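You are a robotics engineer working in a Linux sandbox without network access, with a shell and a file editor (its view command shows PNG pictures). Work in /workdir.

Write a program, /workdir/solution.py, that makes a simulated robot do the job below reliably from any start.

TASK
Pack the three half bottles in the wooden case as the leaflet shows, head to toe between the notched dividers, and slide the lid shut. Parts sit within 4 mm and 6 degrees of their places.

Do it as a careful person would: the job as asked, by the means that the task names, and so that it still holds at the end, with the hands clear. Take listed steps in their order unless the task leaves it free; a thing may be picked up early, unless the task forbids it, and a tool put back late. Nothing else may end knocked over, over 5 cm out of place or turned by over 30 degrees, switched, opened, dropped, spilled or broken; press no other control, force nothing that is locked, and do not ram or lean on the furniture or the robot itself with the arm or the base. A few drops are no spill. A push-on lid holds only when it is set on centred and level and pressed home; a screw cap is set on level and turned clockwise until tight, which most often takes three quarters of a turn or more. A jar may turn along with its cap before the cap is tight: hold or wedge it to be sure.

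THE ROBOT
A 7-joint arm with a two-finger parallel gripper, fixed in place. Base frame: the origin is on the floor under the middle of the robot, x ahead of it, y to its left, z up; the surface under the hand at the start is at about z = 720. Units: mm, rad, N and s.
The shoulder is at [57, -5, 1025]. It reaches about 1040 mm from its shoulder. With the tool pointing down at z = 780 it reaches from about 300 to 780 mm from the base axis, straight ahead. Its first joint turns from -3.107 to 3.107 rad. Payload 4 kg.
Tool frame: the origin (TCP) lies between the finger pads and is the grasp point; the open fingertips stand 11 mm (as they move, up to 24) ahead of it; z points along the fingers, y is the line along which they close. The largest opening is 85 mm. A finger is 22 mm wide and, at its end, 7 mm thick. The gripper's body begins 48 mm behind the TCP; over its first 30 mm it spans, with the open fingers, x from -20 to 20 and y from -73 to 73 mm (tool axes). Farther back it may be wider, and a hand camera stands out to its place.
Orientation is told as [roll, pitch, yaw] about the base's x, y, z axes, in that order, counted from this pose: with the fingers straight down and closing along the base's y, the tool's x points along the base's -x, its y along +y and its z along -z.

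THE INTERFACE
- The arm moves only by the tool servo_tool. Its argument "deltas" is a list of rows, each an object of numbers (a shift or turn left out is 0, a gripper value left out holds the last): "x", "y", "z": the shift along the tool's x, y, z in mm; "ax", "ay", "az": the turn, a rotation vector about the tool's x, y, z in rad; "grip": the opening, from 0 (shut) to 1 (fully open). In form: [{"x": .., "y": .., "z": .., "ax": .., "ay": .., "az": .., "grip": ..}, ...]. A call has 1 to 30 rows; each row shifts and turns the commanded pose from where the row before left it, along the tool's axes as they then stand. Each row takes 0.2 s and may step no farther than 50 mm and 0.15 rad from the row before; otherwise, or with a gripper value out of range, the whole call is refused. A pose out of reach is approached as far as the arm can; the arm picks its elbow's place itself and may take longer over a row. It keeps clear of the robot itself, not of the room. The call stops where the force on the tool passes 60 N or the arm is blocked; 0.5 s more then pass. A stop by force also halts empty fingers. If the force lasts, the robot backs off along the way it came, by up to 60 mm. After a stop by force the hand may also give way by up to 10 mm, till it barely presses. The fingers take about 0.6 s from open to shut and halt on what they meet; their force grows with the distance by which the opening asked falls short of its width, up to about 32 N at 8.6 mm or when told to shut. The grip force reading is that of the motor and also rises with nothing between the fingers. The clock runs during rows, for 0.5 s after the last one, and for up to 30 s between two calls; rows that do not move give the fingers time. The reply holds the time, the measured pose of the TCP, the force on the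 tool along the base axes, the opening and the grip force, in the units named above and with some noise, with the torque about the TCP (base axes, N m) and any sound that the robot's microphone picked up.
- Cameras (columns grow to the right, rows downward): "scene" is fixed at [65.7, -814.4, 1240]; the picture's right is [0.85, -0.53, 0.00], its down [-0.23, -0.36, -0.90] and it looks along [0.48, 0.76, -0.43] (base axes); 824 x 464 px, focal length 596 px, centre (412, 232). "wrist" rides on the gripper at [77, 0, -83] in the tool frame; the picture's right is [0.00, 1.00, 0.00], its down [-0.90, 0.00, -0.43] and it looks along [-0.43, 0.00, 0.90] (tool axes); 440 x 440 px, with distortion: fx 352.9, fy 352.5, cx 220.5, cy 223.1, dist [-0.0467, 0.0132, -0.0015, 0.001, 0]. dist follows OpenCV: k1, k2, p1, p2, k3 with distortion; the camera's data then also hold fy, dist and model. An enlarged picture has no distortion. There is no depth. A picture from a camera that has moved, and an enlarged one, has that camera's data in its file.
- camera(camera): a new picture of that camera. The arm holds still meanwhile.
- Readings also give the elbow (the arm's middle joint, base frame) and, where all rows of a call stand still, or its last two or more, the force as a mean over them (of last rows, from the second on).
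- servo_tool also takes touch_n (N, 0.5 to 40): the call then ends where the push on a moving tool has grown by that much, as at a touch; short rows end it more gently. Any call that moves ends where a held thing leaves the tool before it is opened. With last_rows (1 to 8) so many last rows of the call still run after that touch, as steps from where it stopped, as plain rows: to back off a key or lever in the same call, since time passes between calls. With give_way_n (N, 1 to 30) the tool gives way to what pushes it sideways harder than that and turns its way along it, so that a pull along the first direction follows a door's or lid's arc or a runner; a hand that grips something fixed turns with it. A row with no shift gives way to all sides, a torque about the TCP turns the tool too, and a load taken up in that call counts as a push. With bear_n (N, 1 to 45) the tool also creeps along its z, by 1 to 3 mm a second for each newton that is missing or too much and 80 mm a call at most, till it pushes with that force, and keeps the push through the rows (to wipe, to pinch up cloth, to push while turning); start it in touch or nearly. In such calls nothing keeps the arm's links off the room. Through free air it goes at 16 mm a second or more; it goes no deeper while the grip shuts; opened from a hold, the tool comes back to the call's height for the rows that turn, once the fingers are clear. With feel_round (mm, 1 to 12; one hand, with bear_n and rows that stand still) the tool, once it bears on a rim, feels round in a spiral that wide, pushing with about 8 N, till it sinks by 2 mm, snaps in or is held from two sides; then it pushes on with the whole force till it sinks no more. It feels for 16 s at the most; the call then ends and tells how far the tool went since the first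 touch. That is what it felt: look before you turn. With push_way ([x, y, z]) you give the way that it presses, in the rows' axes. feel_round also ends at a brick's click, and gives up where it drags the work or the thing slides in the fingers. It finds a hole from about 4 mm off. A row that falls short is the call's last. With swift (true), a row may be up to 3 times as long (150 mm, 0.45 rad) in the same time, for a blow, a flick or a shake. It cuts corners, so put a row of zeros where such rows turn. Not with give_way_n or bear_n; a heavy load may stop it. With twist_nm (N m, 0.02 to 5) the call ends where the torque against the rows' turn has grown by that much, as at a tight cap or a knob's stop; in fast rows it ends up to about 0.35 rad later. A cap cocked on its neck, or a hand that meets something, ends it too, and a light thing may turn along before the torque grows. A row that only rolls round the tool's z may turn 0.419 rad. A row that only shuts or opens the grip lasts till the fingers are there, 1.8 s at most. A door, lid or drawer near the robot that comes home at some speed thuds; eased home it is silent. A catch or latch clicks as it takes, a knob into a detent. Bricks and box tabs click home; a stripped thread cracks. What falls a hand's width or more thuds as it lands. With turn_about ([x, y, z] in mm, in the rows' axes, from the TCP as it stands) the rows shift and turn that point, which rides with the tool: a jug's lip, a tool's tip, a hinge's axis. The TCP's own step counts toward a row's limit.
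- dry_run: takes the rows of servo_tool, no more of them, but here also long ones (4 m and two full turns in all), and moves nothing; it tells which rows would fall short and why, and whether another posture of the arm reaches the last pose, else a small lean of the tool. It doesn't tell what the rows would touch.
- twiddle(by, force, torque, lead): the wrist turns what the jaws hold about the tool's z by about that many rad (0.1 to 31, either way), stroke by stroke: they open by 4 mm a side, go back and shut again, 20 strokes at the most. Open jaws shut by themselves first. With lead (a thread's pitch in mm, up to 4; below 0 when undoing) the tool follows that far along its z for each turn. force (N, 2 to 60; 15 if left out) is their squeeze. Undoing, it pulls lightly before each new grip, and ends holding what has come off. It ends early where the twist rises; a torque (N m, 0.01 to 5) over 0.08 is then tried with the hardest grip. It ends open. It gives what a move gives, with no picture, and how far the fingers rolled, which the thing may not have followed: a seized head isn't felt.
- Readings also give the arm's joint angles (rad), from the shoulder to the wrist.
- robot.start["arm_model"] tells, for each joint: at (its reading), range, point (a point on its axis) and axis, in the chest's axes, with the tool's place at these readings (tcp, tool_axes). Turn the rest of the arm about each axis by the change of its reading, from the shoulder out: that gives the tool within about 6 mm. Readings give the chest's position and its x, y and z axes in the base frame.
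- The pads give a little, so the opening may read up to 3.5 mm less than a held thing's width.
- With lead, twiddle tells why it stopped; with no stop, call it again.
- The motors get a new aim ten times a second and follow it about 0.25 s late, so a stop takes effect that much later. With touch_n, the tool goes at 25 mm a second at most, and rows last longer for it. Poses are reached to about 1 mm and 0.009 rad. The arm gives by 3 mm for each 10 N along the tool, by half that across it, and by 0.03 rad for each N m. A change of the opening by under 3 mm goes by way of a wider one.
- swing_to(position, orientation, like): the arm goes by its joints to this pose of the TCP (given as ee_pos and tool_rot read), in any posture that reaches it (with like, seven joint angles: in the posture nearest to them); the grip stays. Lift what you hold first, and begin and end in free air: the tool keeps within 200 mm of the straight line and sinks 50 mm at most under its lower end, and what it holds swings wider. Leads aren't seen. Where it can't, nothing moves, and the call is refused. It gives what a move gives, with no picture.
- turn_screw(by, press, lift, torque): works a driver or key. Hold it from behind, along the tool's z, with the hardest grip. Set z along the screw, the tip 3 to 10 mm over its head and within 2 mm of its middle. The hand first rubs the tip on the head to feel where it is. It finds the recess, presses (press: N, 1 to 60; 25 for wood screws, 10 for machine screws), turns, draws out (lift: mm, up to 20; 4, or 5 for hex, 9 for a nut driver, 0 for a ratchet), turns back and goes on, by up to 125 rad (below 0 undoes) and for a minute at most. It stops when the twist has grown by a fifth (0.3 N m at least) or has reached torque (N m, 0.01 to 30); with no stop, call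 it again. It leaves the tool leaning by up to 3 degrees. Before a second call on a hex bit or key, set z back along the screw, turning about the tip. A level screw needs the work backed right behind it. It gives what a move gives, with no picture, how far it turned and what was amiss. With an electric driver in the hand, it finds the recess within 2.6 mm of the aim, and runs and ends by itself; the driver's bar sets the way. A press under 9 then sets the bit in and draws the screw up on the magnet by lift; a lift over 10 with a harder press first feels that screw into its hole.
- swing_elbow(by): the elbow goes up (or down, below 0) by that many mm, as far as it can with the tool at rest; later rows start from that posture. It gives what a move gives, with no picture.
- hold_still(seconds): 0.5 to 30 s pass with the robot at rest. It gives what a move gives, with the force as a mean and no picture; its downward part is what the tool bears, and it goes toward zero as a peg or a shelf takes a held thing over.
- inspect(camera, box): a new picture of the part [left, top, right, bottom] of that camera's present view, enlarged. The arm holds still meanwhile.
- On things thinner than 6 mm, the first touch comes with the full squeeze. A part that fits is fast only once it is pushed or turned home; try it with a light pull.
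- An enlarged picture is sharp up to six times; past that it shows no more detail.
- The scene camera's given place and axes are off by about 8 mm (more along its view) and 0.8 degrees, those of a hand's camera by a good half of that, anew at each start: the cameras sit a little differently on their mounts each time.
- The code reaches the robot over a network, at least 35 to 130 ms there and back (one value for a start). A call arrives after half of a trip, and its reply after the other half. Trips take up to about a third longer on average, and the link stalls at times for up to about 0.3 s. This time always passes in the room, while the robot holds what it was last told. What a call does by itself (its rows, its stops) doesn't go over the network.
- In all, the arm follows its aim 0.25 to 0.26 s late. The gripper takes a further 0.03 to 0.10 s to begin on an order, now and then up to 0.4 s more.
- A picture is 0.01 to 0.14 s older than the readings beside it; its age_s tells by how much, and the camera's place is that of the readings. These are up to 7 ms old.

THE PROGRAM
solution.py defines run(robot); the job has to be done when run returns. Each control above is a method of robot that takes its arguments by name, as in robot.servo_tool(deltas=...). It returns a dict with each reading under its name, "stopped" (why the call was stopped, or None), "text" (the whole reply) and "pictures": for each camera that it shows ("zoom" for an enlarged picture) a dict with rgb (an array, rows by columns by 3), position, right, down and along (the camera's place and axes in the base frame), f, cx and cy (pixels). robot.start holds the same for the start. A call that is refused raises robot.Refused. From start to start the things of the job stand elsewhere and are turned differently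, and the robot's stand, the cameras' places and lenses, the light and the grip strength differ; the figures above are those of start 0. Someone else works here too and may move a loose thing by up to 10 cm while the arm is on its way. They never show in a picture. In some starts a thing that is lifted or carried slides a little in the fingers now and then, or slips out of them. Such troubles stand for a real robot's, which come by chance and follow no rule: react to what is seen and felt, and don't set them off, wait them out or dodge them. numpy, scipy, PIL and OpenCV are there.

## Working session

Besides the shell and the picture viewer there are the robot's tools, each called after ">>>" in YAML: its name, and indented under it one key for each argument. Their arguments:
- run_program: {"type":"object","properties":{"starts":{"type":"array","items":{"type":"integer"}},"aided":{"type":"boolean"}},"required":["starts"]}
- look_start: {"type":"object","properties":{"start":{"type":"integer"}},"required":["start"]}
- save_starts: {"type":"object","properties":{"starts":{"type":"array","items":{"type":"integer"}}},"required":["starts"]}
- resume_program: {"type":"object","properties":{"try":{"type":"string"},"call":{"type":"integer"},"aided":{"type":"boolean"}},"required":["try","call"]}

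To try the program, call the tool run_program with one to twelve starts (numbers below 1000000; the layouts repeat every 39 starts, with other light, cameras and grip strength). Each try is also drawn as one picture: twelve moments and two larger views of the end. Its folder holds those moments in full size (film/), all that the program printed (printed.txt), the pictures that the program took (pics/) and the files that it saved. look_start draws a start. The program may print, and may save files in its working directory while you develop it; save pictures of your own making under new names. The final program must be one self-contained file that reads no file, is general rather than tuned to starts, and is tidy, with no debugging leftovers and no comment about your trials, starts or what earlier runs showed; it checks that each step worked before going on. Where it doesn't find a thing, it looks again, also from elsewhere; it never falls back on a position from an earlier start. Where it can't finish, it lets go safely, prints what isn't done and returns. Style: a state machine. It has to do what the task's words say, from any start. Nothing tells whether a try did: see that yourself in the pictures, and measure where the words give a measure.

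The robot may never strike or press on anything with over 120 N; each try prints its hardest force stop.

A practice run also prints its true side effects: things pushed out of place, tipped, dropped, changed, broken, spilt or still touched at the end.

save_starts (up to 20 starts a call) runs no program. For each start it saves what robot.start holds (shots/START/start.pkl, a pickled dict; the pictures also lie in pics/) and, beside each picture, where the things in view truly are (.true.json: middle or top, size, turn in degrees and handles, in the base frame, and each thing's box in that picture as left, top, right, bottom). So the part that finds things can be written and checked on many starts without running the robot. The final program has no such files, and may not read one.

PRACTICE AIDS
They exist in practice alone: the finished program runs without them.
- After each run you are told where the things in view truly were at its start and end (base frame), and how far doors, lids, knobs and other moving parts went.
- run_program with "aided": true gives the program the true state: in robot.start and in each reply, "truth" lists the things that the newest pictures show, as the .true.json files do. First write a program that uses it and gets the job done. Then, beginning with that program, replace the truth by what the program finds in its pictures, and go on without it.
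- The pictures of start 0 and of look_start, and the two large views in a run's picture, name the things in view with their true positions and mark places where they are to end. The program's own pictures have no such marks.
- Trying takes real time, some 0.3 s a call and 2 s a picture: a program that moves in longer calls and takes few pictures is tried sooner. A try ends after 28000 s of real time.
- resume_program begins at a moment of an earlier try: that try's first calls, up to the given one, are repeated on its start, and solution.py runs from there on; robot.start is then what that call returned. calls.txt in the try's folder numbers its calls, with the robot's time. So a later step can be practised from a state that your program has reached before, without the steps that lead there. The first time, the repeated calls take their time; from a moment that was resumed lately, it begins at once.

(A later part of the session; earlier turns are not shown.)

```bash
cd /workdir && cat src/f_plan.py; cat dev/mk.sh dev/log.py dev/drop.py dev/ed.py dev/p2.py dev/lib.py dev/nr.py dev/dl.sh
```

```text
# ---------------------------------------------------------------- planning

class State(enum.Enum):
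    SURVEY = enum.auto()
    CHOOSE = enum.auto()
    FIND = enum.auto()
    SEARCH = enum.auto()
    PLAN = enum.auto()
    PICK = enum.auto()
    CARRY = enum.auto()
    SLOT_DIVIDER = enum.auto()
    ROLL_BOTTLE = enum.auto()
    SEAT_BOTTLE = enum.auto()
    SLIDE_LID = enum.auto()
    SET_ASIDE = enum.auto()
    CHECK = enum.auto()
    PRESS_HOME = enum.auto()
    RECOVER = enum.auto()
    PUT_BACK = enum.auto()
    FINISH = enum.auto()
    DONE = enum.auto()


class Way:
    """How to move a part: a grasp, the tool's poses where it grips and where it lets go, and the state that ends it."""

    def __init__(self, cost, grasp, start, put, state, run_up=110 * Z):
        self.cost, self.grasp, self.put, self.state, self.run_up = cost + grasp.cost, grasp, put, state, run_up
        self.pick, self.grip = start @ grasp.approach, start @ grasp.tool

    @property
    def goal(self):
        return self.put @ inverse(self.grasp.tool)


class Planner:
    """Finds ways for one part that the arm can go and on which the hand touches nothing."""

    def __init__(self, kinematics, scene, part):
        self.kinematics, self.scene, self.part = kinematics, scene, part
        self.obstacles = scene.obstacles(part)
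        self.known = {}

    def effort(self, tool, run_up=110 * Z, lifts=True):
        """A cost that grows as the arm nears its limits at a pose or on the way to it."""
        key = (tool.tobytes(), run_up.tobytes(), lifts)
            least = min(self.kinematics.margin(place, lifts * self.part.weight) for place in (tool, shifted(tool, run_up)))
            self.known[key] = 2 * max(0, 0.3 - least) if least > 0 else math.inf

    def room(self, tool, opening):
        """How far the hand keeps from the table and from the other things as it comes to a pose or rises from it."""
        key = (tool.tobytes(), opening)
            stops = [backed(tool, back) for back in (0, 6, 14, 25, 45)]
            stops += [shifted(stop, up * Z) for stop in (stops[0], stops[-1]) for up in (20, 45)]
            points = np.vstack([carried(stop, hand_points(opening)) for stop in stops])
            points = points[points[:, 2] < TABLE_Z + 200]
            self.known[key] = min(points[:, 2].min() - TABLE_Z + 1, *(
                shape.distance(carried(inverse(place), points)) for shape, place in self.obstacles))

    def cheapest(self, ways, lifts=True):
        """The best of the ways, or None; the arm's effort and little room for the hand add to their costs."""
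        ways, best = list(ways), None
        for way in ways:
            way.cost += self.effort(way.pick, lifts=lifts) + self.effort(way.put, way.run_up, lifts)
        for way in sorted(ways, key=lambda way: way.cost):
            if way.cost >= (best.cost if best else math.inf):
                break
            room = self.room(way.pick, way.grasp.opening)
            if room > 1.5:
                room = min(room, self.room(way.put, way.grasp.release), self.room(way.grip, way.grasp.width) + 1)
            way.cost += 0.2 * max(0, 4 - room)
            if room > 1.5 and (best is None or way.cost < best.cost):
                best = way
        return best

    # ------------------------------------------------------------ dividers

    def into_slots(self):
        """Near the floor the hand is too wide for the end wall, so a lower divider slides the last bit by itself."""
        start, seat = self.part.pose, self.scene.seat(self.part)
        return self.cheapest(Way(height / 5, grasp, start, seat @ pose(height * Z, spin * Z) @ grasp.tool, State.SLOT_DIVIDER)
                             for grasp in self.part.slotting_grasps() for spin in (0, math.pi) for height in range(0, 16, 2))

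    def onto_end_wall(self, start, grasps):
        """Stand it on the case's closed end, where it can be gripped anew."""
        stand = self.scene.case @ pose((WALL / 2 + 1 - CASE_HALF_X, 0, CASE_RIM + DIVIDER_HALF_HEIGHT))
        return self.cheapest(Way(0, grasp, start, stand @ turned(Z, spin) @ grasp.tool, State.SET_ASIDE)
                             for grasp in grasps for spin in (-math.pi / 2, math.pi / 2))

    def across_corner(self):
        """Lay a lying divider across a corner of the case, where a finger can get under it."""
        part, ways = self.part, []
        lying = turned(X, math.copysign(math.pi / 2, part.pose[2, 1]))
        for side, inset, spin in itertools.product((-1, 1), (50, 68), (0, math.pi)):
            middle = (WALL / 2 + inset - CASE_HALF_X, side * (CASE_HALF_Y - WALL / 2 - inset), CASE_RIM + DIVIDER_HALF_THICK)
            goal = self.scene.case @ pose(middle, (side * math.pi / 4 + spin) * Z) @ lying
            onward = self.onto_end_wall(goal, part.pinches(goal))
            if onward:
                ways += [Way(onward.cost, grasp, part.pose, goal @ grasp.tool, State.SET_ASIDE)
                         for grasp in part.spans(part.pose)]
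        return self.cheapest(ways)

    # ------------------------------------------------------------ bottles

    def into_notches(self, start, roll, errors):
        """Next to a wall the hand leans toward the middle of the case. The label ends off the top by one of the errors."""
        bottle, seat, ways = self.part, self.scene.seat(self.part), []
        for style, extra in itertools.product(bottle.styles(), (0, -0.06, 0.06, -0.12, 0.12)):
            lean = bottle.WALL_LEAN * bottle.side + extra
            put = seat @ bottle.grasp(style, lean).tool
            if self.effort(put) < math.inf:
                ways += [Way(3 * abs(extra) + abs(error) / max(errors), bottle.grasp(style, roll + lean - error), start, put,
                             State.SEAT_BOTTLE) for error in errors if abs(wrapped(roll + lean - error)) < 1.05]
        return self.cheapest(ways)

    def label_up(self):
        return self.into_notches(self.part.pose, self.part.roll, (0, -0.04, 0.04))

    def label_anyhow(self, start):
        return self.into_notches(start, self.part.roll, np.arange(-15, 16) * 0.2)

    def label_error(self, way):
        """The roll that the bottle lacks to end with its label on top when it goes a way to its seat."""
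        return -wrapped(self.part.roll + turn_of(inverse(self.scene.seat(self.part)) @ way.goal)[0])

    def rolled(self, goal, error, least, cost, state):
        """Ways to a goal on which the bottle rolls by as much of an error as the hand has room for."""
        bottle = self.part
        turns = {np.clip(error, -most, most) for most in (1.2, 1.0, 0.8, 0.6, 0.45, 0.3, 0.2, least)}
        for style, lean in itertools.product(bottle.styles(), np.arange(-10, 11) * 0.1):
            grasp = bottle.grasp(style, lean)
            if self.effort(bottle.pose @ grasp.tool, lifts=False) < math.inf:
                yield from (Way(cost + 3 * abs(error - turn), grasp, bottle.pose, goal @ turned(X, turn) @ grasp.tool, state)
                            for turn in turns if abs(lean + turn) < 1.05)

    def in_place(self, error):
        """Roll it where it lies, in a cradle or in its notches."""
        return self.cheapest(self.rolled(self.part.pose, error, 0.1, 0, State.ROLL_BOTTLE), lifts=False)

    def into_cradle(self, cradles):
        """Lay it in one of the cradles from which it can go on to its seat."""
        ways = []
        for cradle in cradles:
            onward = self.label_anyhow(cradle)
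            if onward:
                ways += self.rolled(cradle, self.label_error(onward), 0, onward.cost, State.SET_ASIDE)
        return self.cheapest(ways)

    # ------------------------------------------------------------ the lid

    def into_grooves(self):
        seat = self.scene.seat(self.part)
        return self.cheapest(Way(0, grasp, self.part.pose, seat @ grasp.tool, State.SLIDE_LID, 275 * seat[:3, 0] + 40 * Z)
                             for grasp in self.part.grasps())
#!/bin/bash
# mk.sh [try call] [extra.py]
cd /workdir
R=None; if [ -n "$2" ]; then R="('$1', $2)"; X=$3; else X=$1; fi
(cat src/*.py dev/log.py; echo "_RESUME = $R"; [ -n "$X" ] && cat $X) > solution.py; python3 -m py_compile solution.py


# ---- development log
import pickle as _pk, atexit as _ax, os as _os, time as _tm
class _Log:
    def __init__(s, robot):
        s._r = robot; s.start = robot.start; s.Refused = robot.Refused; s.calls = []; s.tag = ''; s.n = 0
        if _RESUME:
            s.first = _pk.load(open('/workdir/runs/%s/first.pkl' % _RESUME[0], 'rb')); s.now = robot.start; s.start = s.first; s.n = _RESUME[1]
        _pk.dump(dict(s.start), open('first.pkl', 'wb'))
        s.f = open('calls.pkl', 'wb')
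    def __getattr__(s, n):
        f = getattr(s._r, n)
        def g(**k):
            r = f(**k); s.n += 1
            rec = {a: b for a, b in r.items() if a != 'pictures'}
            rec['pics'] = {c: {a: b for a, b in p.items()} for c, p in r.get('pictures', {}).items()}
            if rec['pics']: _p('      picture, call', s.n)
            _pk.dump((n, s.tag, k, rec, s.n), s.f); s.f.flush()
            return r
        return g
    def save(s): pass
def _sh(T): return '%s yaw %.2f tilt %s' % (T[:3,3].round(1), math.degrees(yaw_of(T)), np.degrees(T[2,:2]).round(1))
def _d(A, B):
    D = inverse(A) @ B
    return '%s %s' % (D[:3,3].round(1), np.degrees(turn_of(D)).round(1))
_DBG = open('dbg.txt', 'w', buffering=1)
def _p(*a): print(*a, file=_DBG)
def _st(arm, tag=''):
    r = arm.reply
    _p(tag, arm.robot.n, 't', r['time'], arm.pose[:3,3].round(1), r['tool_rot'], 'F', r['wrist_force'], 'T', r['torque'], 'w', r['width'], r['grip_force'], 'q', np.round(r['joint angles'],1), (r['stopped'] or '')[:70])
_T0 = _tm.time()
def _mark(m, state):
    r = m.arm.robot; r.tag = state.name + ' ' + (m.part.name if m.part else '')
    _p('==', state.name, m.part.name if m.part else '', 'call', r.n, 't', m.arm.reply['time'], 'real %.0f cpu %.0f' % (_tm.time() - _T0, _tm.process_time()))
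    _os.makedirs('states', exist_ok=True)
    sc = m.scene
    _pk.dump(dict(state=state.name, case=sc.case, mount=sc.vision.mount, part=sc.parts.index(m.part) if m.part else None, hold=m.hold,
                  parts=[{k: v for k, v in p.__dict__.items() if k in ('name', 'pose', 'home', 'packed', 'moves', 'setbacks', 'roll', 'label')} for p in sc.parts]), open('states/%d_%s.pkl' % (r.n, state.name), 'wb'))
def _resume(m):
    if not _RESUME: return None
    import glob
    d = _pk.load(open(sorted(glob.glob('/workdir/runs/%s/states/%d_*.pkl' % _RESUME[:2]), key=_os.path.getmtime)[0], 'rb'))
    sc = m.scene; sc.case = d['case']; sc.vision.mount = d['mount']
    for p, e in zip(sc.parts, d['parts']): p.__dict__.update(e)
    m.part = sc.parts[d['part']] if d['part'] is not None else None
    m.arm.reply = m.arm.robot.now
    if 'width' not in m.arm.reply: m.arm.send([{}])
    return State[d['state']]
np.set_printoptions(suppress=True, linewidth=200)
def _zoom(m, point, half=110):
    p = m.arm.robot.start['pictures']['scene']; d = np.asarray(point) - p['position']
    u, v = (p['f'] * (d @ p[a]) / (d @ p['along']) + p[c] for a, c in (('right', 'cx'), ('down', 'cy')))
    m.arm.robot.inspect(camera='scene', box=[int(max(0, u - half)), int(max(0, v - half * 0.56)), int(min(824, u + half)), int(min(464, v + half * 0.56))])
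# dev only: lets parts fall on purpose, to practise the recovery
import random as _rd
_carry0, _send0 = Packer.carry, Arm.send
_RNG = _rd.Random()
_DROP_P = 0.45
def _carry(self):
    self.arm.drop_in = None
    if not getattr(self.part, 'tried', 0) and self.way.state is not State.ROLL_BOTTLE:
        self.part.tried = 1
        if _RNG.random() < _DROP_P:
            self.arm.drop_in = _RNG.randint(7, 17) if _RNG.random() < 0.5 else _RNG.randint(18, 42)
    return _carry0(self)
def _send(self, rows, **options):
    n = getattr(self, 'drop_in', None)
    if n is None or options or not self.held_width:
        self.drop_in = None
        return _send0(self, rows, **options)
    if len(rows) <= n:
        self.drop_in = n - len(rows)
        return _send0(self, rows)
    self.drop_in = None
    w, self.held_width = self.held_width, 0.0
    _send0(self, rows[:n] + [dict(rows[n], grip=(w + 14) / 85)] + rows[n + 1:n + 3] + [{}])
    raise Setback('(test drop)')
Packer.carry, Arm.send = _carry, _send
def sub(p,a,b):
    p='/workdir/src/'+p;s=open(p).read();assert s.count(a)==1,(p,a,s.count(a));open(p,'w').write(s.replace(a,b))
def cut(p,a,b,new):
    p='/workdir/src/'+p;s=open(p).read();assert s.count(a)==1,(p,a,s.count(a));i=s.index(a);j=s.index(b,i) if b else len(s);open(p,'w').write(s[:i]+new+s[j:])
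exec(open('/workdir/dev/lib.py').read())
import json,time,types
def scene_of(st):
    t=json.load(open(f'/workdir/shots/{st}/pics/000_scene.true.json'))['things']
    sc=Scene()
    c=[x for x in t if x['name']=='wooden case'][0];sc.case=pose((*c['centre'][:2],720),math.radians(c['yaw'])*Z)
    lid=[x for x in t if 'lid' in x['name']][0]['centre'];x0,y0=lid[0]-207,lid[1]+314
    h=-math.pi/2
    for p,q in zip(sc.parts,[(x0,y0+300,h),(x0,y0-300,h),(x0+126,y0+300,h),(x0+274,y0+300,h),(x0+200,y0+300,-h),(x0+40,y0+300,h),(x0+40,y0-300,h),(x0+207,y0-314,h)]):
        p.pose=p.home=pose((q[0],q[1],p.rest_height),q[2]*Z)
    return sc
def fake(st):
    m=Packer.__new__(Packer);m.scene=scene_of(st);m.part=m.hindered=m.way=m.hold=m.origin=None
    m.arm=types.SimpleNamespace(kinematics=Kinematics(pickle.load(open(f'/workdir/shots/{st}/start.pkl','rb'))))
    return m
def simulate(m,verbose=True,state=None,stop=None):
    state=state or State.CHOOSE;log=[];T=0
    for _ in range(120):
        if state is State.CHOOSE:
            if stop and stop.packed: break
            state=m.choose()
        elif state in (State.FIND,State.SEARCH,State.CHECK): state=State.PLAN
        elif state is State.PRESS_HOME: state=State.CHOOSE
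        elif state is State.PLAN:
            t0=time.time()
            try: state=m.plan()
            except Setback as e: log.append('NONE(%s)'%m.part.name);break
            dt=time.time()-t0;T+=dt
        elif state is State.PICK:
            p,w=m.part,m.way;p.moves+=1
            old=getattr(p,'roll',0)
            m.arm.pose=w.put;m.hold=inverse(w.grasp.tool);m.forget_hold()
            K=m.arm.kinematics
            if verbose: print('  %-20s %-12s cost %.2f'%(p.name,w.state.name,w.cost),'g',w.grasp.tool[:3,3].round(),'z',w.pick[:3,2].round(2),w.put[:3,2].round(2),'m %.2f %.2f'%(K.margin(w.pick,p.weight),K.margin(w.put,p.weight)),'to',p.pose[:3,3].round(),'yaw %.0f'%math.degrees(yaw_of(p.pose)),'roll %.2f'%getattr(p,'roll',0),'%.1fs'%dt)
            if isinstance(p,Divider) and w.state is State.SLOT_DIVIDER:
                log.append('%s%.0f'%(p.name[0]+p.name[6],(p.pose-m.scene.seat(p))[2,3]));p.pose=m.scene.seat(p)
            else: log.append(p.name[:3]+('*' if w.state is State.SET_ASIDE else '~' if w.state is State.ROLL_BOTTLE else '')+('(%.2f)'%p.roll if isinstance(p,Bottle) and abs(p.roll)>0.01 else ''))
            state=State.CHOOSE if m.hindered else State.PLAN
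        else: break
    return ' '.join(log)+' | %s %.0fs'%(state.name,T)
if __name__=='__main__' and len(sys.argv)>1 and sys.argv[0].endswith('p2.py'):
    for st in map(int,sys.argv[1:]):
        print(st,simulate(fake(st),len(sys.argv)<4),flush=True)
import glob,pickle,sys
for _f in sorted(glob.glob('/workdir/src/*.py')):
    exec(compile(open(_f).read(),_f,'exec'))
def load(f):
    d=pickle.load(open(f,'rb'));s=Shot(d['pic']);s.opening=d.get('width',85.0);return s
def draw(v,shot,shape,place,sc=2,im=None,others=(),reach=1.0):
    if im is None: im=cv2.resize(shot.rgb.astype(np.uint8)[:,:,::-1],None,fx=sc,fy=sc,interpolation=cv2.INTER_CUBIC)
    pts,found,n,w,_=v.match_edges(shot,shape,place,reach,others)
    at=v.pixels(shot,carried(place,pts))
    for a,f,k in zip(at,found,w):
        ok=k>0 and norm(a-f)<1
        cv2.circle(im,tuple(int(round(t*8)) for t in (a+0.5)*sc-0.5),8,(0,255,0) if ok else (255,0,255),-1,cv2.LINE_AA,3)
    return im
def tile(ims,cols,f='/tmp/a.png'):
    ims=list(ims)+[np.zeros_like(ims[0])]*(-len(ims)%cols)
    cv2.imwrite(f,np.vstack([np.hstack(ims[i:i+cols]) for i in range(0,len(ims),cols)]))
def show(T): return '%s yaw %.2f tilt %s'%(T[:3,3].round(2),math.degrees(yaw_of(T)),np.degrees(T[2,:2]).round(2))
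np.set_printoptions(suppress=True,linewidth=170)
def runlog(d):
    start,calls=pickle.load(open(d+'/log.pkl','rb'));out=[];w=start['width'];truth={}
    for n,tag,k,rec in calls:
        w=rec.get('width',w)
        for t in rec.get('truth') or []: truth.setdefault((t['name'],t['tilt']),t)
        for c,p in rec['pics'].items():
            if k.get('camera')=='wrist':
                s=Shot(p);s.opening=w;s.tag=tag;s.pic=p;s.truth=rec.get('truth');out.append(s)
    return start,calls,out,truth
def ortho(v,s,T,ru,rv,res,grid=10):
    a=np.arange(ru[0],ru[1],res);b=np.arange(rv[0],rv[1],res)
    A,B=np.meshgrid(a,b);uv=v.pixels(s,carried(T,np.dstack([A,B,0*A]))).astype(np.float32)
    im=cv2.remap(s.rgb.astype(np.uint8),uv[...,0],uv[...,1],cv2.INTER_CUBIC)[:,:,::-1].copy()
    for t in np.arange(np.ceil(ru[0]/grid)*grid,ru[1],grid):
        k=int(round((t-ru[0])/res));im[::6,min(k,len(a)-1)]=(255,255,0);cv2.putText(im,'%g'%t,(k+2,12),0,0.35,(0,255,0))
    for t in np.arange(np.ceil(rv[0]/grid)*grid,rv[1],grid):
        k=int(round((t-rv[0])/res));im[min(k,len(b)-1),::6]=(255,255,0);cv2.putText(im,'%g'%t,(2,k-2),0,0.35,(0,255,0))
    return im
def calls_of(d):
    out=[]
    with open(sorted(glob.glob('/workdir/runs/%s*'%d))[0]+'/calls.pkl','rb') as f:
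        while True:
            try: out.append(pickle.load(f))
            except EOFError: return out
def shots_of(d):
    out={};w=85.0
    for n,tag,k,rec,i in calls_of(d):
        w=rec.get('width',w)
        for c,p in rec['pics'].items():
            s=Shot(p);s.opening=w;s.tag=tag;s.truth=rec.get('truth');out[i]=s
    return out
def state_of(d,i):
    return pickle.load(open(sorted(glob.glob('/workdir/runs/%s*'%d))[0]+'/states/%d.pkl'%i,'rb'))
def bgr(s,sc=1.0): return cv2.resize(s.rgb.astype(np.uint8)[:,:,::-1],None,fx=sc,fy=sc,interpolation=cv2.INTER_CUBIC)

_p=_st=_mark=lambda *a: None
_sh=_d=lambda *a: ''
def states_of(run):
    fs=glob.glob(sorted(glob.glob('/workdir/runs/%s*'%run))[0]+'/states/*')
    import os
    return sorted((int(f.split('/')[-1].split('_')[0]),os.path.getmtime(f),f) for f in fs)
def scene_at(run,i):
    d=pickle.load(open([f for n,_,f in states_of(run) if n<=i][-1],'rb'))
    sc=Scene();sc.case=d['case'];sc.vision.mount=d['mount']
    for p,e in zip(sc.parts,d['parts']): p.__dict__.update(e)
    return sc,(sc.parts[d['part']] if d['part'] is not None else None),d
exec(open('/workdir/dev/p2.py').read())
# nr.py run text [k]: the search pictures before the k-th setback with that text
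import re
def call_before(run,text,k=0):
    L=open(sorted(glob.glob('/workdir/runs/%s*'%run))[0]+'/dbg.txt').read().split('\n');n=0;out=[]
    for l in L:
        m=re.match(r'== \S+ .*call (\d+)',l)
        if m: n=int(m.group(1))
        if l.startswith('!!') and text in l: out.append(n)
    return out[k]
def crop(sc,s,p,half=130,z=1.6):
    u,v=sc.vision.pixels(s,p).astype(int);u=int(np.clip(u,half,440-half));v=int(np.clip(v,half,440-half))
    return cv2.resize(bgr(s)[v-half:v+half,u-half:u+half],None,fx=z,fy=z,interpolation=cv2.INTER_CUBIC)
def report(run,text,k=0,count=2):
    n=call_before(run,text,k);S=shots_of(run);sc,part,d=scene_at(run,n)
    ids=[i for i in S if i<=n][-count:]
    print(run,n,part.name,show(part.pose),'roll %.2f'%getattr(part,'roll',0),'in case',show(inverse(sc.case)@part.pose))
    print('    truth',[(t['name'][:6],t['centre'],t['yaw'],t['tilt']) for t in S[ids[-1]].truth or [] if norm(np.array(t['centre'])-part.pose[:3,3])<90])
    return [crop(sc,S[i],part.pose[:3,3],150,1.45) for i in ids]
if __name__=='__main__' and sys.argv[0].endswith('nr.py'):
    a=sys.argv[1:];ims=[]
    for run,text in zip(a[::2],a[1::2]): ims+=report(run,text)
    tile(ims,4)
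#!/bin/bash
# dl.sh run : compact debug log
d=/workdir/runs/$1; [ -d $d ] || d=$(ls -d /workdir/runs/$1* | tail -1)
sed -n '/== CHOOSE\|== FIND\|== PICK\|== CARRY\|== SET\|== SLIDE\|== CHECK/,$p' $d/dbg.txt | sed -e 's/ q \[[^]]*\]//' -e 's/^ *//' -e 's/stopped in row \([0-9]*\): the force.*/TOUCH \1/' -e 's/  */ /g' -e 's/tilt \[0\. 0\.\] //' | grep -v "^picture\|== CHOOSE" | cut -c1-170
```

```bash
cd /workdir && cat src/c_vision.py
```

```text
# ---------------------------------------------------------------- pictures

class Shot:
    """A picture of the wrist camera, with the camera's place as the robot tells it."""

    def __init__(self, picture):
        self.rgb = picture["rgb"].astype(np.float32)
        self.told = pose(picture["position"])
        axes = np.c_[picture["right"], picture["down"], picture["along"]]
        self.told[:3, :3] = Rotation.from_matrix(axes).as_matrix()
        self.tool = self.told @ inverse(CAMERA_ON_TOOL)
        self.focal = np.array([picture["f"], picture.get("fy", picture["f"])])
        self.centre = np.array([picture["cx"], picture["cy"]]) - 0.5
        self.dist = picture.get("dist", np.zeros(5))
        self.layers = {}

    def project(self, local):
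        """The pixels of points given in the camera's frame."""
        depth = np.maximum(local[..., 2], 1.0)
        x, y = np.clip(local[..., 0] / depth, -2, 2), np.clip(local[..., 1] / depth, -2, 2)
        k1, k2, p1, p2, k3 = self.dist
        r2 = x * x + y * y
        gain = 1 + r2 * (k1 + r2 * (k2 + r2 * k3))
        u = x * gain + 2 * p1 * x * y + p2 * (r2 + 2 * x * x)
        v = y * gain + p1 * (r2 + 2 * y * y) + 2 * p2 * x * y
        return np.stack([u, v], -1) * self.focal + self.centre

    def inside(self, pixels, margin=3):
        height, width = self.rgb.shape[:2]
        u, v = pixels[..., 0], pixels[..., 1]
        return (u > margin) & (v > margin) & (u < width - 1 - margin) & (v < height - 1 - margin)

    def layer(self, name):
        """The picture as one value for each pixel that is high on a kind of surface, or as colour."""
        if name not in self.layers:
            root = 16 * np.sqrt(cv2.GaussianBlur(self.rgb, (0, 0), 0.6) + 4)
            red, green, blue = root[..., 0], root[..., 1], root[..., 2]
            if name == "pale":
                image = (0.6 * red + 0.7 * green - 0.3 * blue)[..., None]
            elif name == "dark":
                image = np.dstack([1.8 * red - 0.9 * green - 0.7 * blue, 0.4 * (red + green + blue)])
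            else:
                image = np.dstack([(red + green + blue) / 3, red - green, 0.5 * (red + green) - blue])
            self.layers[name] = image
        return self.layers[name]


def sample(image, pixels):
    """An image's channels at pixels of any shape."""
    where = [pixels[..., 1], pixels[..., 0]]
    return np.stack([ndimage.map_coordinates(image[..., k], where, order=1, mode="nearest")
                     for k in range(image.shape[2])], -1)


def behind_boxes(eye, points, boxes):
    """Which points the boxes (pairs of corners) hide from the eye."""
    hidden = np.zeros(points.shape[:-1], bool)
    ray = points - eye
    ray = np.where(np.abs(ray) < 1e-6, 1e-6, ray)
    end = 1 - 1.0 / np.linalg.norm(ray, axis=-1)
    for low, high in boxes:
        first, second = (np.asarray(low) - eye) / ray, (np.asarray(high) - eye) / ray
        enter, leave = np.minimum(first, second).max(-1), np.maximum(first, second).min(-1)
        hidden |= (enter < leave) & (enter < end) & (leave > 0)
    return hidden


def finger_boxes(opening):
    """Boxes in the tool's frame that enclose the fingers and their links."""
    half, tip = opening / 2, tip_reach(opening)
    boxes = []
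    for low, high in (((-13, half - 2, tip - 40), (13, half + 14, tip + 2)),
                      ((-21, half - 3, -90), (21, half + 35, tip - 36))):
        boxes += [(low, high), ((low[0], -high[1], low[2]), (high[0], -low[1], high[2]))]
    return boxes


# ---------------------------------------------------------------- what the parts look like

def edge(start, end, inward, spacing=5.0):
    """Points along a straight edge: rows of place, direction and the way onto its lit face."""
    start, end = np.array(start, float), np.array(end, float)
    count = max(1, round(norm(end - start) / spacing))
    places = start + np.outer((np.arange(count) + 0.5) / count, end - start)
    direction = (end - start) / norm(end - start)
    return np.c_[places, np.tile(direction, (count, 1)), np.tile(inward, (count, 1))]


def shrunk(low, high, by=0.3):
    return np.array(low, float) + by, np.array(high, float) - by


class Solid:
    """Boxes (pairs of corners) that the hand has to keep out of."""

    def __init__(self, solids):
        self.solids = solids

    def distance(self, points):
        """How far the nearest of the points keeps from them."""
        return min(np.linalg.norm(points - np.clip(points, low, high), axis=1).min() for low, high in self.solids)


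class Shape(Solid):
    """A part's sharp edges, and the boxes by which it hides things."""

    layer = "pale"
    symmetry = 1
    posture = np.eye(4)
    plane = lowest = 0.0

    def __init__(self, edges, boxes, solids=None):
        super().__init__(solids or boxes)
        self.points, self.boxes = np.vstack(edges), boxes

    def edges(self, eye):
        return self.points[~behind_boxes(eye, self.points[:, :3], self.boxes)]

    def outline(self):
        """The edges by which the part is searched for: those that lie in one level plane in its posture."""
        return self.points[np.abs(self.points[:, 2] - self.plane) < 1.0]


class CaseShape(Shape):
    plane = CASE_RIM

    def __init__(self):
        a, b, top, low = CASE_HALF_X, CASE_HALF_Y, CASE_RIM, GROOVE_LOW
        inner_a, inner_b = a - WALL, b - WALL
        edges = [edge((-a, -b, top), (-a, b, top), X),
                 edge((-inner_a, 3 - inner_b, top), (-inner_a, inner_b - 3, top), -X),
                 edge((a, 3 - inner_b, low), (a, inner_b - 3, low), -X),
                 edge((inner_a, 3 - inner_b, low), (inner_a, inner_b - 3, low), X)]
        boxes = [shrunk((-a, -b, 0), (-inner_a, b, top)), shrunk((inner_a, -b, 0), (a, b, low))]
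        solids = [*boxes, ((-a, -b, 0), (a, b, CASE_FLOOR)), ((-a, -b, 0), (a, -inner_b, top)),
                  ((-a, inner_b, 0), (a, b, top))]
        for s in (-1, 1):
            edges.append(edge((2 - a, s * b, top), (a - 2, s * b, top), -s * Y))
            edges.append(edge((a, s * (SLOT_BACK + 1), top), (a, s * (b - 1), top), -X, 2.0))
            for start, end in ((3 - inner_a, -SLOT_X - 8), (8 - SLOT_X, SLOT_X - 8), (SLOT_X + 8, inner_a)):
                edges.append(edge((start, s * inner_b, top), (end, s * inner_b, top), s * Y))
            for slot in (-SLOT_X, SLOT_X):
                edges.append(edge((slot - 3, s * SLOT_BACK, top), (slot + 3, s * SLOT_BACK, top), s * Y, 2.0))
            boxes.append(shrunk((-a, min(s * b, s * SLOT_BACK), 0), (a, max(s * b, s * SLOT_BACK), top)))
        super().__init__(edges, boxes, solids)


def arc(centre, radius, first, second, angles, inward):
    """Points on a circle in the plane of two directions, as rows like those of an edge."""
    cos, sin = np.cos(angles)[:, None], np.sin(angles)[:, None]
    return np.c_[centre + radius * (cos * first + sin * second), cos * second - sin * first,
                 np.tile(inward, (len(angles), 1))]


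class DividerShape(Shape):
    """A standing divider: dark ones have two wide notches, pale ones have one."""

    symmetry = 2
    plane = lowest = DIVIDER_HALF_HEIGHT

    def __init__(self, layer, notches_up):
        self.layer, self.notches_up = layer, notches_up
        outer, middle = (BODY_NOTCH, NECK_NOTCH) if layer == "dark" else (NECK_NOTCH, BODY_NOTCH)
        self.notches = [(-NOTCH_PITCH, outer), (0.0, middle), (NOTCH_PITCH, outer)]
        self.land = (middle + NOTCH_PITCH - outer) / 2
        end, half, top = DIVIDER_HALF_LENGTH - 0.3, DIVIDER_HALF_THICK, DIVIDER_HALF_HEIGHT
        stops = [-end, *(x + s * r for x, r in self.notches for s in (-1, 1) if notches_up), end]
        edges = []
        for start, stop in zip(stops[::2], stops[1::2]):
            edges += [edge((start + 2, s * half, top), (stop - 2, s * half, top), -s * Y, 4.0) for s in (-1, 1)]
            edges += [edge((x, -2.5, top), (x, 2.5, top), s * X, 1.0) for x, s in ((start, 1), (stop, -1))]
        if notches_up:
            edges += [arc(np.array([x, s * half, top]), r, -Z, X, np.linspace(-0.9, 0.9, round(r / 2.5)), -s * Y)
                      for x, r in self.notches for s in (-1, 1)]
        super().__init__(edges, [shrunk((-end, -half, -top), (end, half, -11.5 if notches_up else top))],
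                         [((-end, -half, -top), (end, half, top))])


class FallenDividerShape(Shape):
    """A divider in any pose: the outlines of both its faces. It is searched for tipped over by an angle."""

    layer = "colour"

    def __init__(self, standing, tipped):
        self.posture = turned(X, tipped)
        self.plane = DIVIDER_HALF_THICK * math.sin(tipped)
        self.lowest = self.plane + DIVIDER_HALF_HEIGHT * abs(math.cos(tipped))
        end, half, top = DIVIDER_HALF_LENGTH - 0.5, DIVIDER_HALF_THICK, DIVIDER_HALF_HEIGHT
        up = Z if standing.notches_up else -Z
        stops = [-end, *(x + s * r for x, r in standing.notches for s in (-1, 1)), end]
        edges = []
        for face in (half * Y, -half * Y):
            edges.append(edge(face - top * up - (end - 4) * X, face - top * up + (end - 4) * X, up, 8.0))
            edges += [edge(face + s * end * X - 15 * up, face + s * end * X + 15 * up, -s * X) for s in (-1, 1)]
            edges += [edge(face + top * up + (start + 2) * X, face + top * up + (stop - 2) * X, -up)
                      for start, stop in zip(stops[::2], stops[1::2])]
            for x, radius in standing.notches:
                centre = face + top * up + x * X
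                edges.append(arc(centre, radius, -up, X, np.linspace(-1.35, 1.35, round(radius / 2)), up))
                edges[-1][:, 6:] = (edges[-1][:, :3] - centre) / radius
        super().__init__(edges, standing.boxes, standing.solids)

    def edges(self, eye):
        toward = eye - self.points[:, :3]
        toward /= np.linalg.norm(toward, axis=1, keepdims=True)
        on_face = toward[:, 1] * np.sign(self.points[:, 1]) > 0.2
        on_rim = (toward * self.points[:, 6:]).sum(1) < -0.35
        return self.points[on_face | on_rim]

    def outline(self):
        rows = self.points[self.points[:, 1] > 0]
        return (rows.reshape(-1, 3) @ self.posture[:3, :3].T).reshape(-1, 9)


class LidShape(Shape):
    plane = LID_THICK

    def __init__(self):
        a, b, top = LID_HALF_X, LID_HALF_Y, LID_THICK
        inner, half = a - BATTEN_WIDTH, BATTEN_HALF_LENGTH
        edges = [edge((-a, 6 - b, top), (-a, b - 6, top), X),
                 edge((a, 2 - half, BATTEN_TOP), (a, half - 2, BATTEN_TOP), -X),
                 edge((inner, 2 - half, BATTEN_TOP), (inner, half - 2, BATTEN_TOP), X)]
        for s in (-1, 1):
            edges.append(edge((10 - a, s * b, top), (inner - 5, s * b, top), -s * Y))
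            edges.append(edge((inner + 2, s * half, BATTEN_TOP), (a - 2, s * half, BATTEN_TOP), -s * Y, 3.0))
        super().__init__(edges, [shrunk((-a, -b, 0), (a, b, top)), shrunk((inner, -half, 0), (a, half, BATTEN_TOP))])

    def outline(self):
        rows = self.points[self.points[:, 6] <= 0]
        return np.vstack([rows, self.points[self.points[:, 0] == -LID_HALF_X]])


class BottleShape(Shape):
    """A lying bottle: its silhouette, and the rims of its label and its capsule."""

    layer = "colour"
    PROFILE = np.array([(-113, 30), (26, 30), (33, 28.8), (40, 26.2), (46, 22.5), (52, 18), (57, 15.3),
                        (64, 14.3), (117, 14.6)])
    LABEL, CAPSULE = (-70.8, 9.0), (65.0, 119.5)
    lowest = BOTTLE_RADIUS

    def __init__(self):
        super().__init__([self.outline()], [((-120, -25, -25), (35, 25, 25)), ((35, -13, -13), (120, 13, 13))],
                         [((-120, -30, -30), (35, 30, 30)), ((35, -15, -15), (120, 15, 15))])

    def distance(self, points):
        points = points[np.argsort(np.hypot(points[:, 1], points[:, 2]) + np.maximum(np.abs(points[:, 0]) - 120, 0))[:200]]
        x, radial = points[:, :1], np.hypot(points[:, 1:2], points[:, 2:])
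        stations = np.linspace(-BOTTLE_HALF_LENGTH, BOTTLE_HALF_LENGTH, 81)
        return np.hypot(x - stations, np.maximum(radial - np.interp(stations, *self.PROFILE.T), 0)).min()

    def edges(self, eye):
        distance = math.hypot(eye[1], eye[2])
        toward = np.array([0, eye[1], eye[2]]) / distance
        across = np.cross(X, toward)
        x = np.r_[np.arange(-112, 28, 5.0), np.arange(30, 64, 5.0), np.arange(68, 117, 2.5)]
        radius = np.interp(x, *self.PROFILE.T)
        slope = (np.interp(x + 2, *self.PROFILE.T) - np.interp(x - 2, *self.PROFILE.T)) / 4
        cos = np.clip((radius + slope * (eye[0] - x)) / distance, -0.9, 0.9)[:, None]
        rows = []
        for s in (-1, 1):
            outward = cos * toward + s * np.sqrt(1 - cos ** 2) * across
            rows.append(np.c_[x[:, None] * X + radius[:, None] * outward, X + slope[:, None] * outward, -outward])
        for x, radius, count in [*((x, BOTTLE_RADIUS, 16) for x in self.LABEL), (self.CAPSULE[0], 14.4, 10)]:
            rows.append(arc(x * X, radius, toward, across, np.linspace(-0.9, 0.9, count), X))
        tip_side = toward if eye[0] < BOTTLE_HALF_LENGTH else -toward
        rows.append(arc(self.CAPSULE[1] * X, 13.7, tip_side, across, np.linspace(-0.8, 0.8, 8), X))
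        return np.vstack(rows)

    def outline(self):
        return self.edges(np.array([0, 0, 1e4]))


# ---------------------------------------------------------------- finding and fitting

LEVEL = (0, 1, 5)
UPRIGHT = (0, 1, 2, 5)
FREE = (0, 1, 2, 3, 4, 5)


class Fit:
    """A part's pose, how many of its edge points are in view, and the share of them that bears the pose out.

    The weakest share counts only the edges that hold the pose in its least supported direction.
    """

    def __init__(self, place, seen, share=0.0, weakest=0.0):
        self.pose, self.seen, self.share, self.weakest = place, seen, share, weakest

    @property
    def merit(self):
        return math.sqrt(self.seen) * (0.7 * self.share + 0.3 * self.weakest - 0.5)


class Vision:
    """Finds the parts in wrist pictures, and learns how the camera really sits on the hand."""

    def __init__(self):
        self.mount = np.eye(4)

    def camera(self, shot):
        return shot.told @ self.mount

    def pixels(self, shot, points):
        return shot.project(carried(inverse(self.camera(shot)), points))

    def in_view(self, shot, points, others=()):
        """Which points are in the picture and hidden neither by the fingers nor by other parts."""
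        eye = self.camera(shot)[:3, 3]
        clear = shot.inside(self.pixels(shot, points))
        for boxes, place in [(finger_boxes(shot.opening), shot.tool), *others]:
            back = inverse(place)
            clear &= ~behind_boxes(carried(back, eye), carried(back, points), boxes)
        return clear

    def match_edges(self, shot, shape, place, reach, others=()):
        """For each edge point in view: the nearest fitting edge in the picture, within reach (mm)."""
        eye = carried(inverse(place), self.camera(shot)[:3, 3])
        rows = shape.edges(eye)
        rows = rows[self.in_view(shot, carried(place, rows[:, :3]), others)]
        if not len(rows):
            return rows[:, :3], np.zeros((0, 2)), np.zeros((0, 2)), np.zeros(0), np.zeros(0)
        at, ahead, within = (self.pixels(shot, carried(place, rows[:, :3] + offset))
                             for offset in (0, 0.5 * rows[:, 3:6], 0.5 * rows[:, 6:9]))
        along = (ahead - at) / np.maximum(np.linalg.norm(ahead - at, axis=1, keepdims=True), 1e-9)
        normal = along[:, ::-1] * (1, -1)
        normal *= np.where(((within - at) * normal).sum(1) < 0, -1, 1)[:, None]
        scale = shot.focal[0] / np.linalg.norm(rows[:, :3] - eye, axis=1)
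        radius = np.maximum(reach * scale, 2.0)
        steps = np.arange(-math.ceil(radius.max()) - 2, math.ceil(radius.max()) + 2.1, 0.5)
        grid = (at[:, None, None] + steps[None, :, None, None] * normal[:, None, None]
                + np.array([-1.2, 0, 1.2])[None, None, :, None] * along[:, None, None])
        profile = sample(shot.layer(shape.layer), grid).mean(2)
        slope = 2 * ndimage.gaussian_filter1d(profile, 1.4, axis=1, order=1, mode="nearest")
        rise = np.linalg.norm(slope if shape.layer == "colour" else np.maximum(slope, 0), axis=2)
        peak = (rise >= np.roll(rise, 1, 1)) & (rise > np.roll(rise, -1, 1)) & (np.abs(steps) <= radius[:, None])
        merit = np.where(peak, np.minimum(rise, 12) * np.exp(-(steps / radius[:, None]) ** 2), 0)
        best = np.clip(merit.argmax(1), 1, len(steps) - 2)
        each = np.arange(len(rows))
        before, strength, after = (rise[each, best + k] for k in (-1, 0, 1))
        offset = steps[best] + 0.25 * (before - after) / np.minimum(before - 2 * strength + after, -1e-6)
        found = (merit.max(1) > 0) & (strength > 1.5)
        weight = np.where(found, np.clip(strength / 6, 0, 1), 0)
        return rows[:, :3], at + np.where(found, offset, 0)[:, None] * normal, normal, weight, scale

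    def fit(self, shots, shape, place, freedom=LEVEL, reaches=(6, 3, 1.5, 1), others=(), calibrate=False):
        """Move a part's pose, and if asked the camera's mount, until its edges lie on the pictures'.

        The freedom names shifts along and turns about level axes that head the way the part does.
        """
        freedom = list(freedom)
        size = np.array([1, 1, 1, 0.005, 0.005, 0.005])
        misses = weights = np.zeros(0)
        for reach in reaches:
            matches = [self.match_edges(shot, shape, place, reach, others) for shot in shots]
            weights = np.concatenate([match[3] for match in matches])
            if np.count_nonzero(weights) < 12:
                return Fit(place, len(weights))
            scales = np.concatenate([match[4] for match in matches])

            def changed(step):
                move = np.zeros(6)
                move[freedom] = step[:len(freedom)]
                move *= size
                remount = step[len(freedom):-1] * size if calibrate else np.zeros(6)
                level = pose(place[:3, 3], yaw_of(place) * Z)
                return (level @ pose(move[:3], move[3:]) @ inverse(level) @ place,
                        self.mount @ pose(remount[:3], remount[3:]))

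            def miss(step):
                moved, mount = changed(step)
                return step[-1] + np.concatenate([
                    ((shot.project(carried(inverse(shot.told @ mount) @ moved, points)) - found) * normal).sum(1)
                    for shot, (points, found, normal, _, _) in zip(shots, matches)])

            step = np.zeros(len(freedom) + 6 * calibrate + 1)
            start = miss(step)
            slopes = np.stack([(miss(1e-3 * unit) - start) / 1e-3 for unit in np.eye(len(step))], 1)
            damping = np.diag(np.r_[np.full(len(step) - 1, 0.01), 20.0])
            for tolerance in np.geomspace(1.0, 0.25, 8):
                misses = start + slopes @ step
                trust = weights / (1 + (misses / np.maximum(tolerance * reach * scales, 0.4)) ** 2) ** 2
                step = -np.linalg.solve(slopes.T @ (trust[:, None] * slopes) + damping, slopes.T @ (trust * start))
            misses = miss(step)
            place, self.mount = changed(step)
        good = (weights > 0) & (np.abs(misses) < np.maximum(0.7 * scales, 0.9))
        holds = slopes[:, [k for k, axis in enumerate(freedom) if axis < 2]] ** 2
        return Fit(place, len(good), good.mean(), min(good @ holds / (holds.sum(0) + 1), default=1.0))

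    def edge_field(self, shots, layer, points):
        """Over level grids of points: how strongly, and which way, edges run there in all the pictures."""
        field, cover = np.zeros(points.shape[:-1], np.complex64), np.zeros(points.shape[:-1], np.float32)
        for shot, (level, grid) in itertools.product(shots, enumerate(points)):
            flat = sample(shot.layer(layer), self.pixels(shot, grid))
            slope = (ndimage.gaussian_filter(flat, (0.8, 0.8, 0), order=(0, 1, 0))
                     + 1j * ndimage.gaussian_filter(flat, (0.8, 0.8, 0), order=(1, 0, 0)))
            slope, noise = ((slope ** 2).sum(2), 12) if layer == "colour" else (slope[..., 0], 4)
            weight = ndimage.binary_erosion(self.in_view(shot, grid), iterations=2)
            field[level] += weight * slope / (np.abs(slope) + noise)
            cover[level] += weight
        return ndimage.gaussian_filter(field / np.maximum(cover, 1 if len(points) == 1 else 2), (0, 0.6, 0.6))

    def search(self, shots, shape, height, count, around=None, spread=math.pi):
        """Poses at which the pictures look most like the shape, best first.

        They are level and at the height; or they lie around a given pose, from that height up, tilted and
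        turned against that pose by no more than a spread.
        """
        yaws = np.arange(0, 2 * math.pi / shape.symmetry, 0.048 if around is None else 0.06)
        if around is None:
            eyes = np.array([self.camera(shot)[:2, 3] for shot in shots])
            low, high, cell, levels, tilts = eyes.min(0) - 420, eyes.max(0) + 420, (2.5, 2.5, 8), 1, [0.0]
        else:
            low, high, cell, levels = around[:2, 3] - 250, around[:2, 3] + 250, (3.2, 3.2, 8), 20
            yaws = yaws[np.abs(wrapped(2 * (yaws - yaw_of(around)))) <= 2 * spread]
            tilts = [tilt for tilt in np.arange(-5, 6) * 0.14 if abs(tilt) <= spread]
        size = [levels, *(fft.next_fast_len(int(n)) for n in (high - low)[::-1] / cell[0])]
        points = np.stack(np.indices(size)[::-1], -1) * cell + np.r_[low, height + shape.plane]
        spectrum = fft.fftn(self.edge_field(shots, shape.layer, points))
        outline = shape.outline()
        places = outline[:, :3] - shape.plane * Z
        normals = 1j * (outline[:, 3] + 1j * outline[:, 4])
        normals *= np.sign(normals.real * outline[:, 6] + normals.imag * outline[:, 7]) / np.abs(normals)
        peaks = []
        for yaw, tilt in itertools.product(yaws, tilts):
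            turn = turned(Z, yaw) @ turned(Y, tilt)
            template = np.zeros(size, np.complex64)
            cells = np.round(carried(turn, places) / cell).astype(int)[:, ::-1] % size
            np.add.at(template, tuple(cells.T), (normals * np.exp(1j * yaw)) ** (2 if shape.layer == "colour" else 1))
            score = fft.ifftn(spectrum * np.conj(fft.fftn(template))).real / len(places)
            lowest = int(110 * abs(math.sin(tilt)) / cell[2])
            best = np.ascontiguousarray(score[lowest:].max(0))
            tops = (best >= cv2.dilate(best, np.ones((9, 9), np.uint8))) & (best > max(0.1, 0.5 * best.max()))
            for row, column in np.argwhere(tops):
                middle = points[lowest + score[lowest:, row, column].argmax(), row, column] - shape.plane * turn[:3, 2]
                peaks.append((best[row, column], middle, yaw, turn))
        chosen = []
        for _, middle, yaw, turn in sorted(peaks, key=lambda peak: -peak[0]):
            if all(norm((middle - other[:3, 3]) * (1, 1, 0.5)) > 12
                   or abs(wrapped(shape.symmetry * (yaw - yaw_of(other)))) > 0.4 for other in chosen):
                chosen.append(shifted(turn, middle))
                if len(chosen) == count:
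                    break
        return [place @ shape.posture for place in chosen]

    def colour(self, shots, place, points):
        """The median colour at points of a part; None where too few of them are in view."""
        points = carried(place, points)
        colours = np.vstack([sample(shot.rgb, self.pixels(shot, points[self.in_view(shot, points)])) for shot in shots])
        return np.median(colours, axis=0) + 1 if len(colours) >= 8 else None
```

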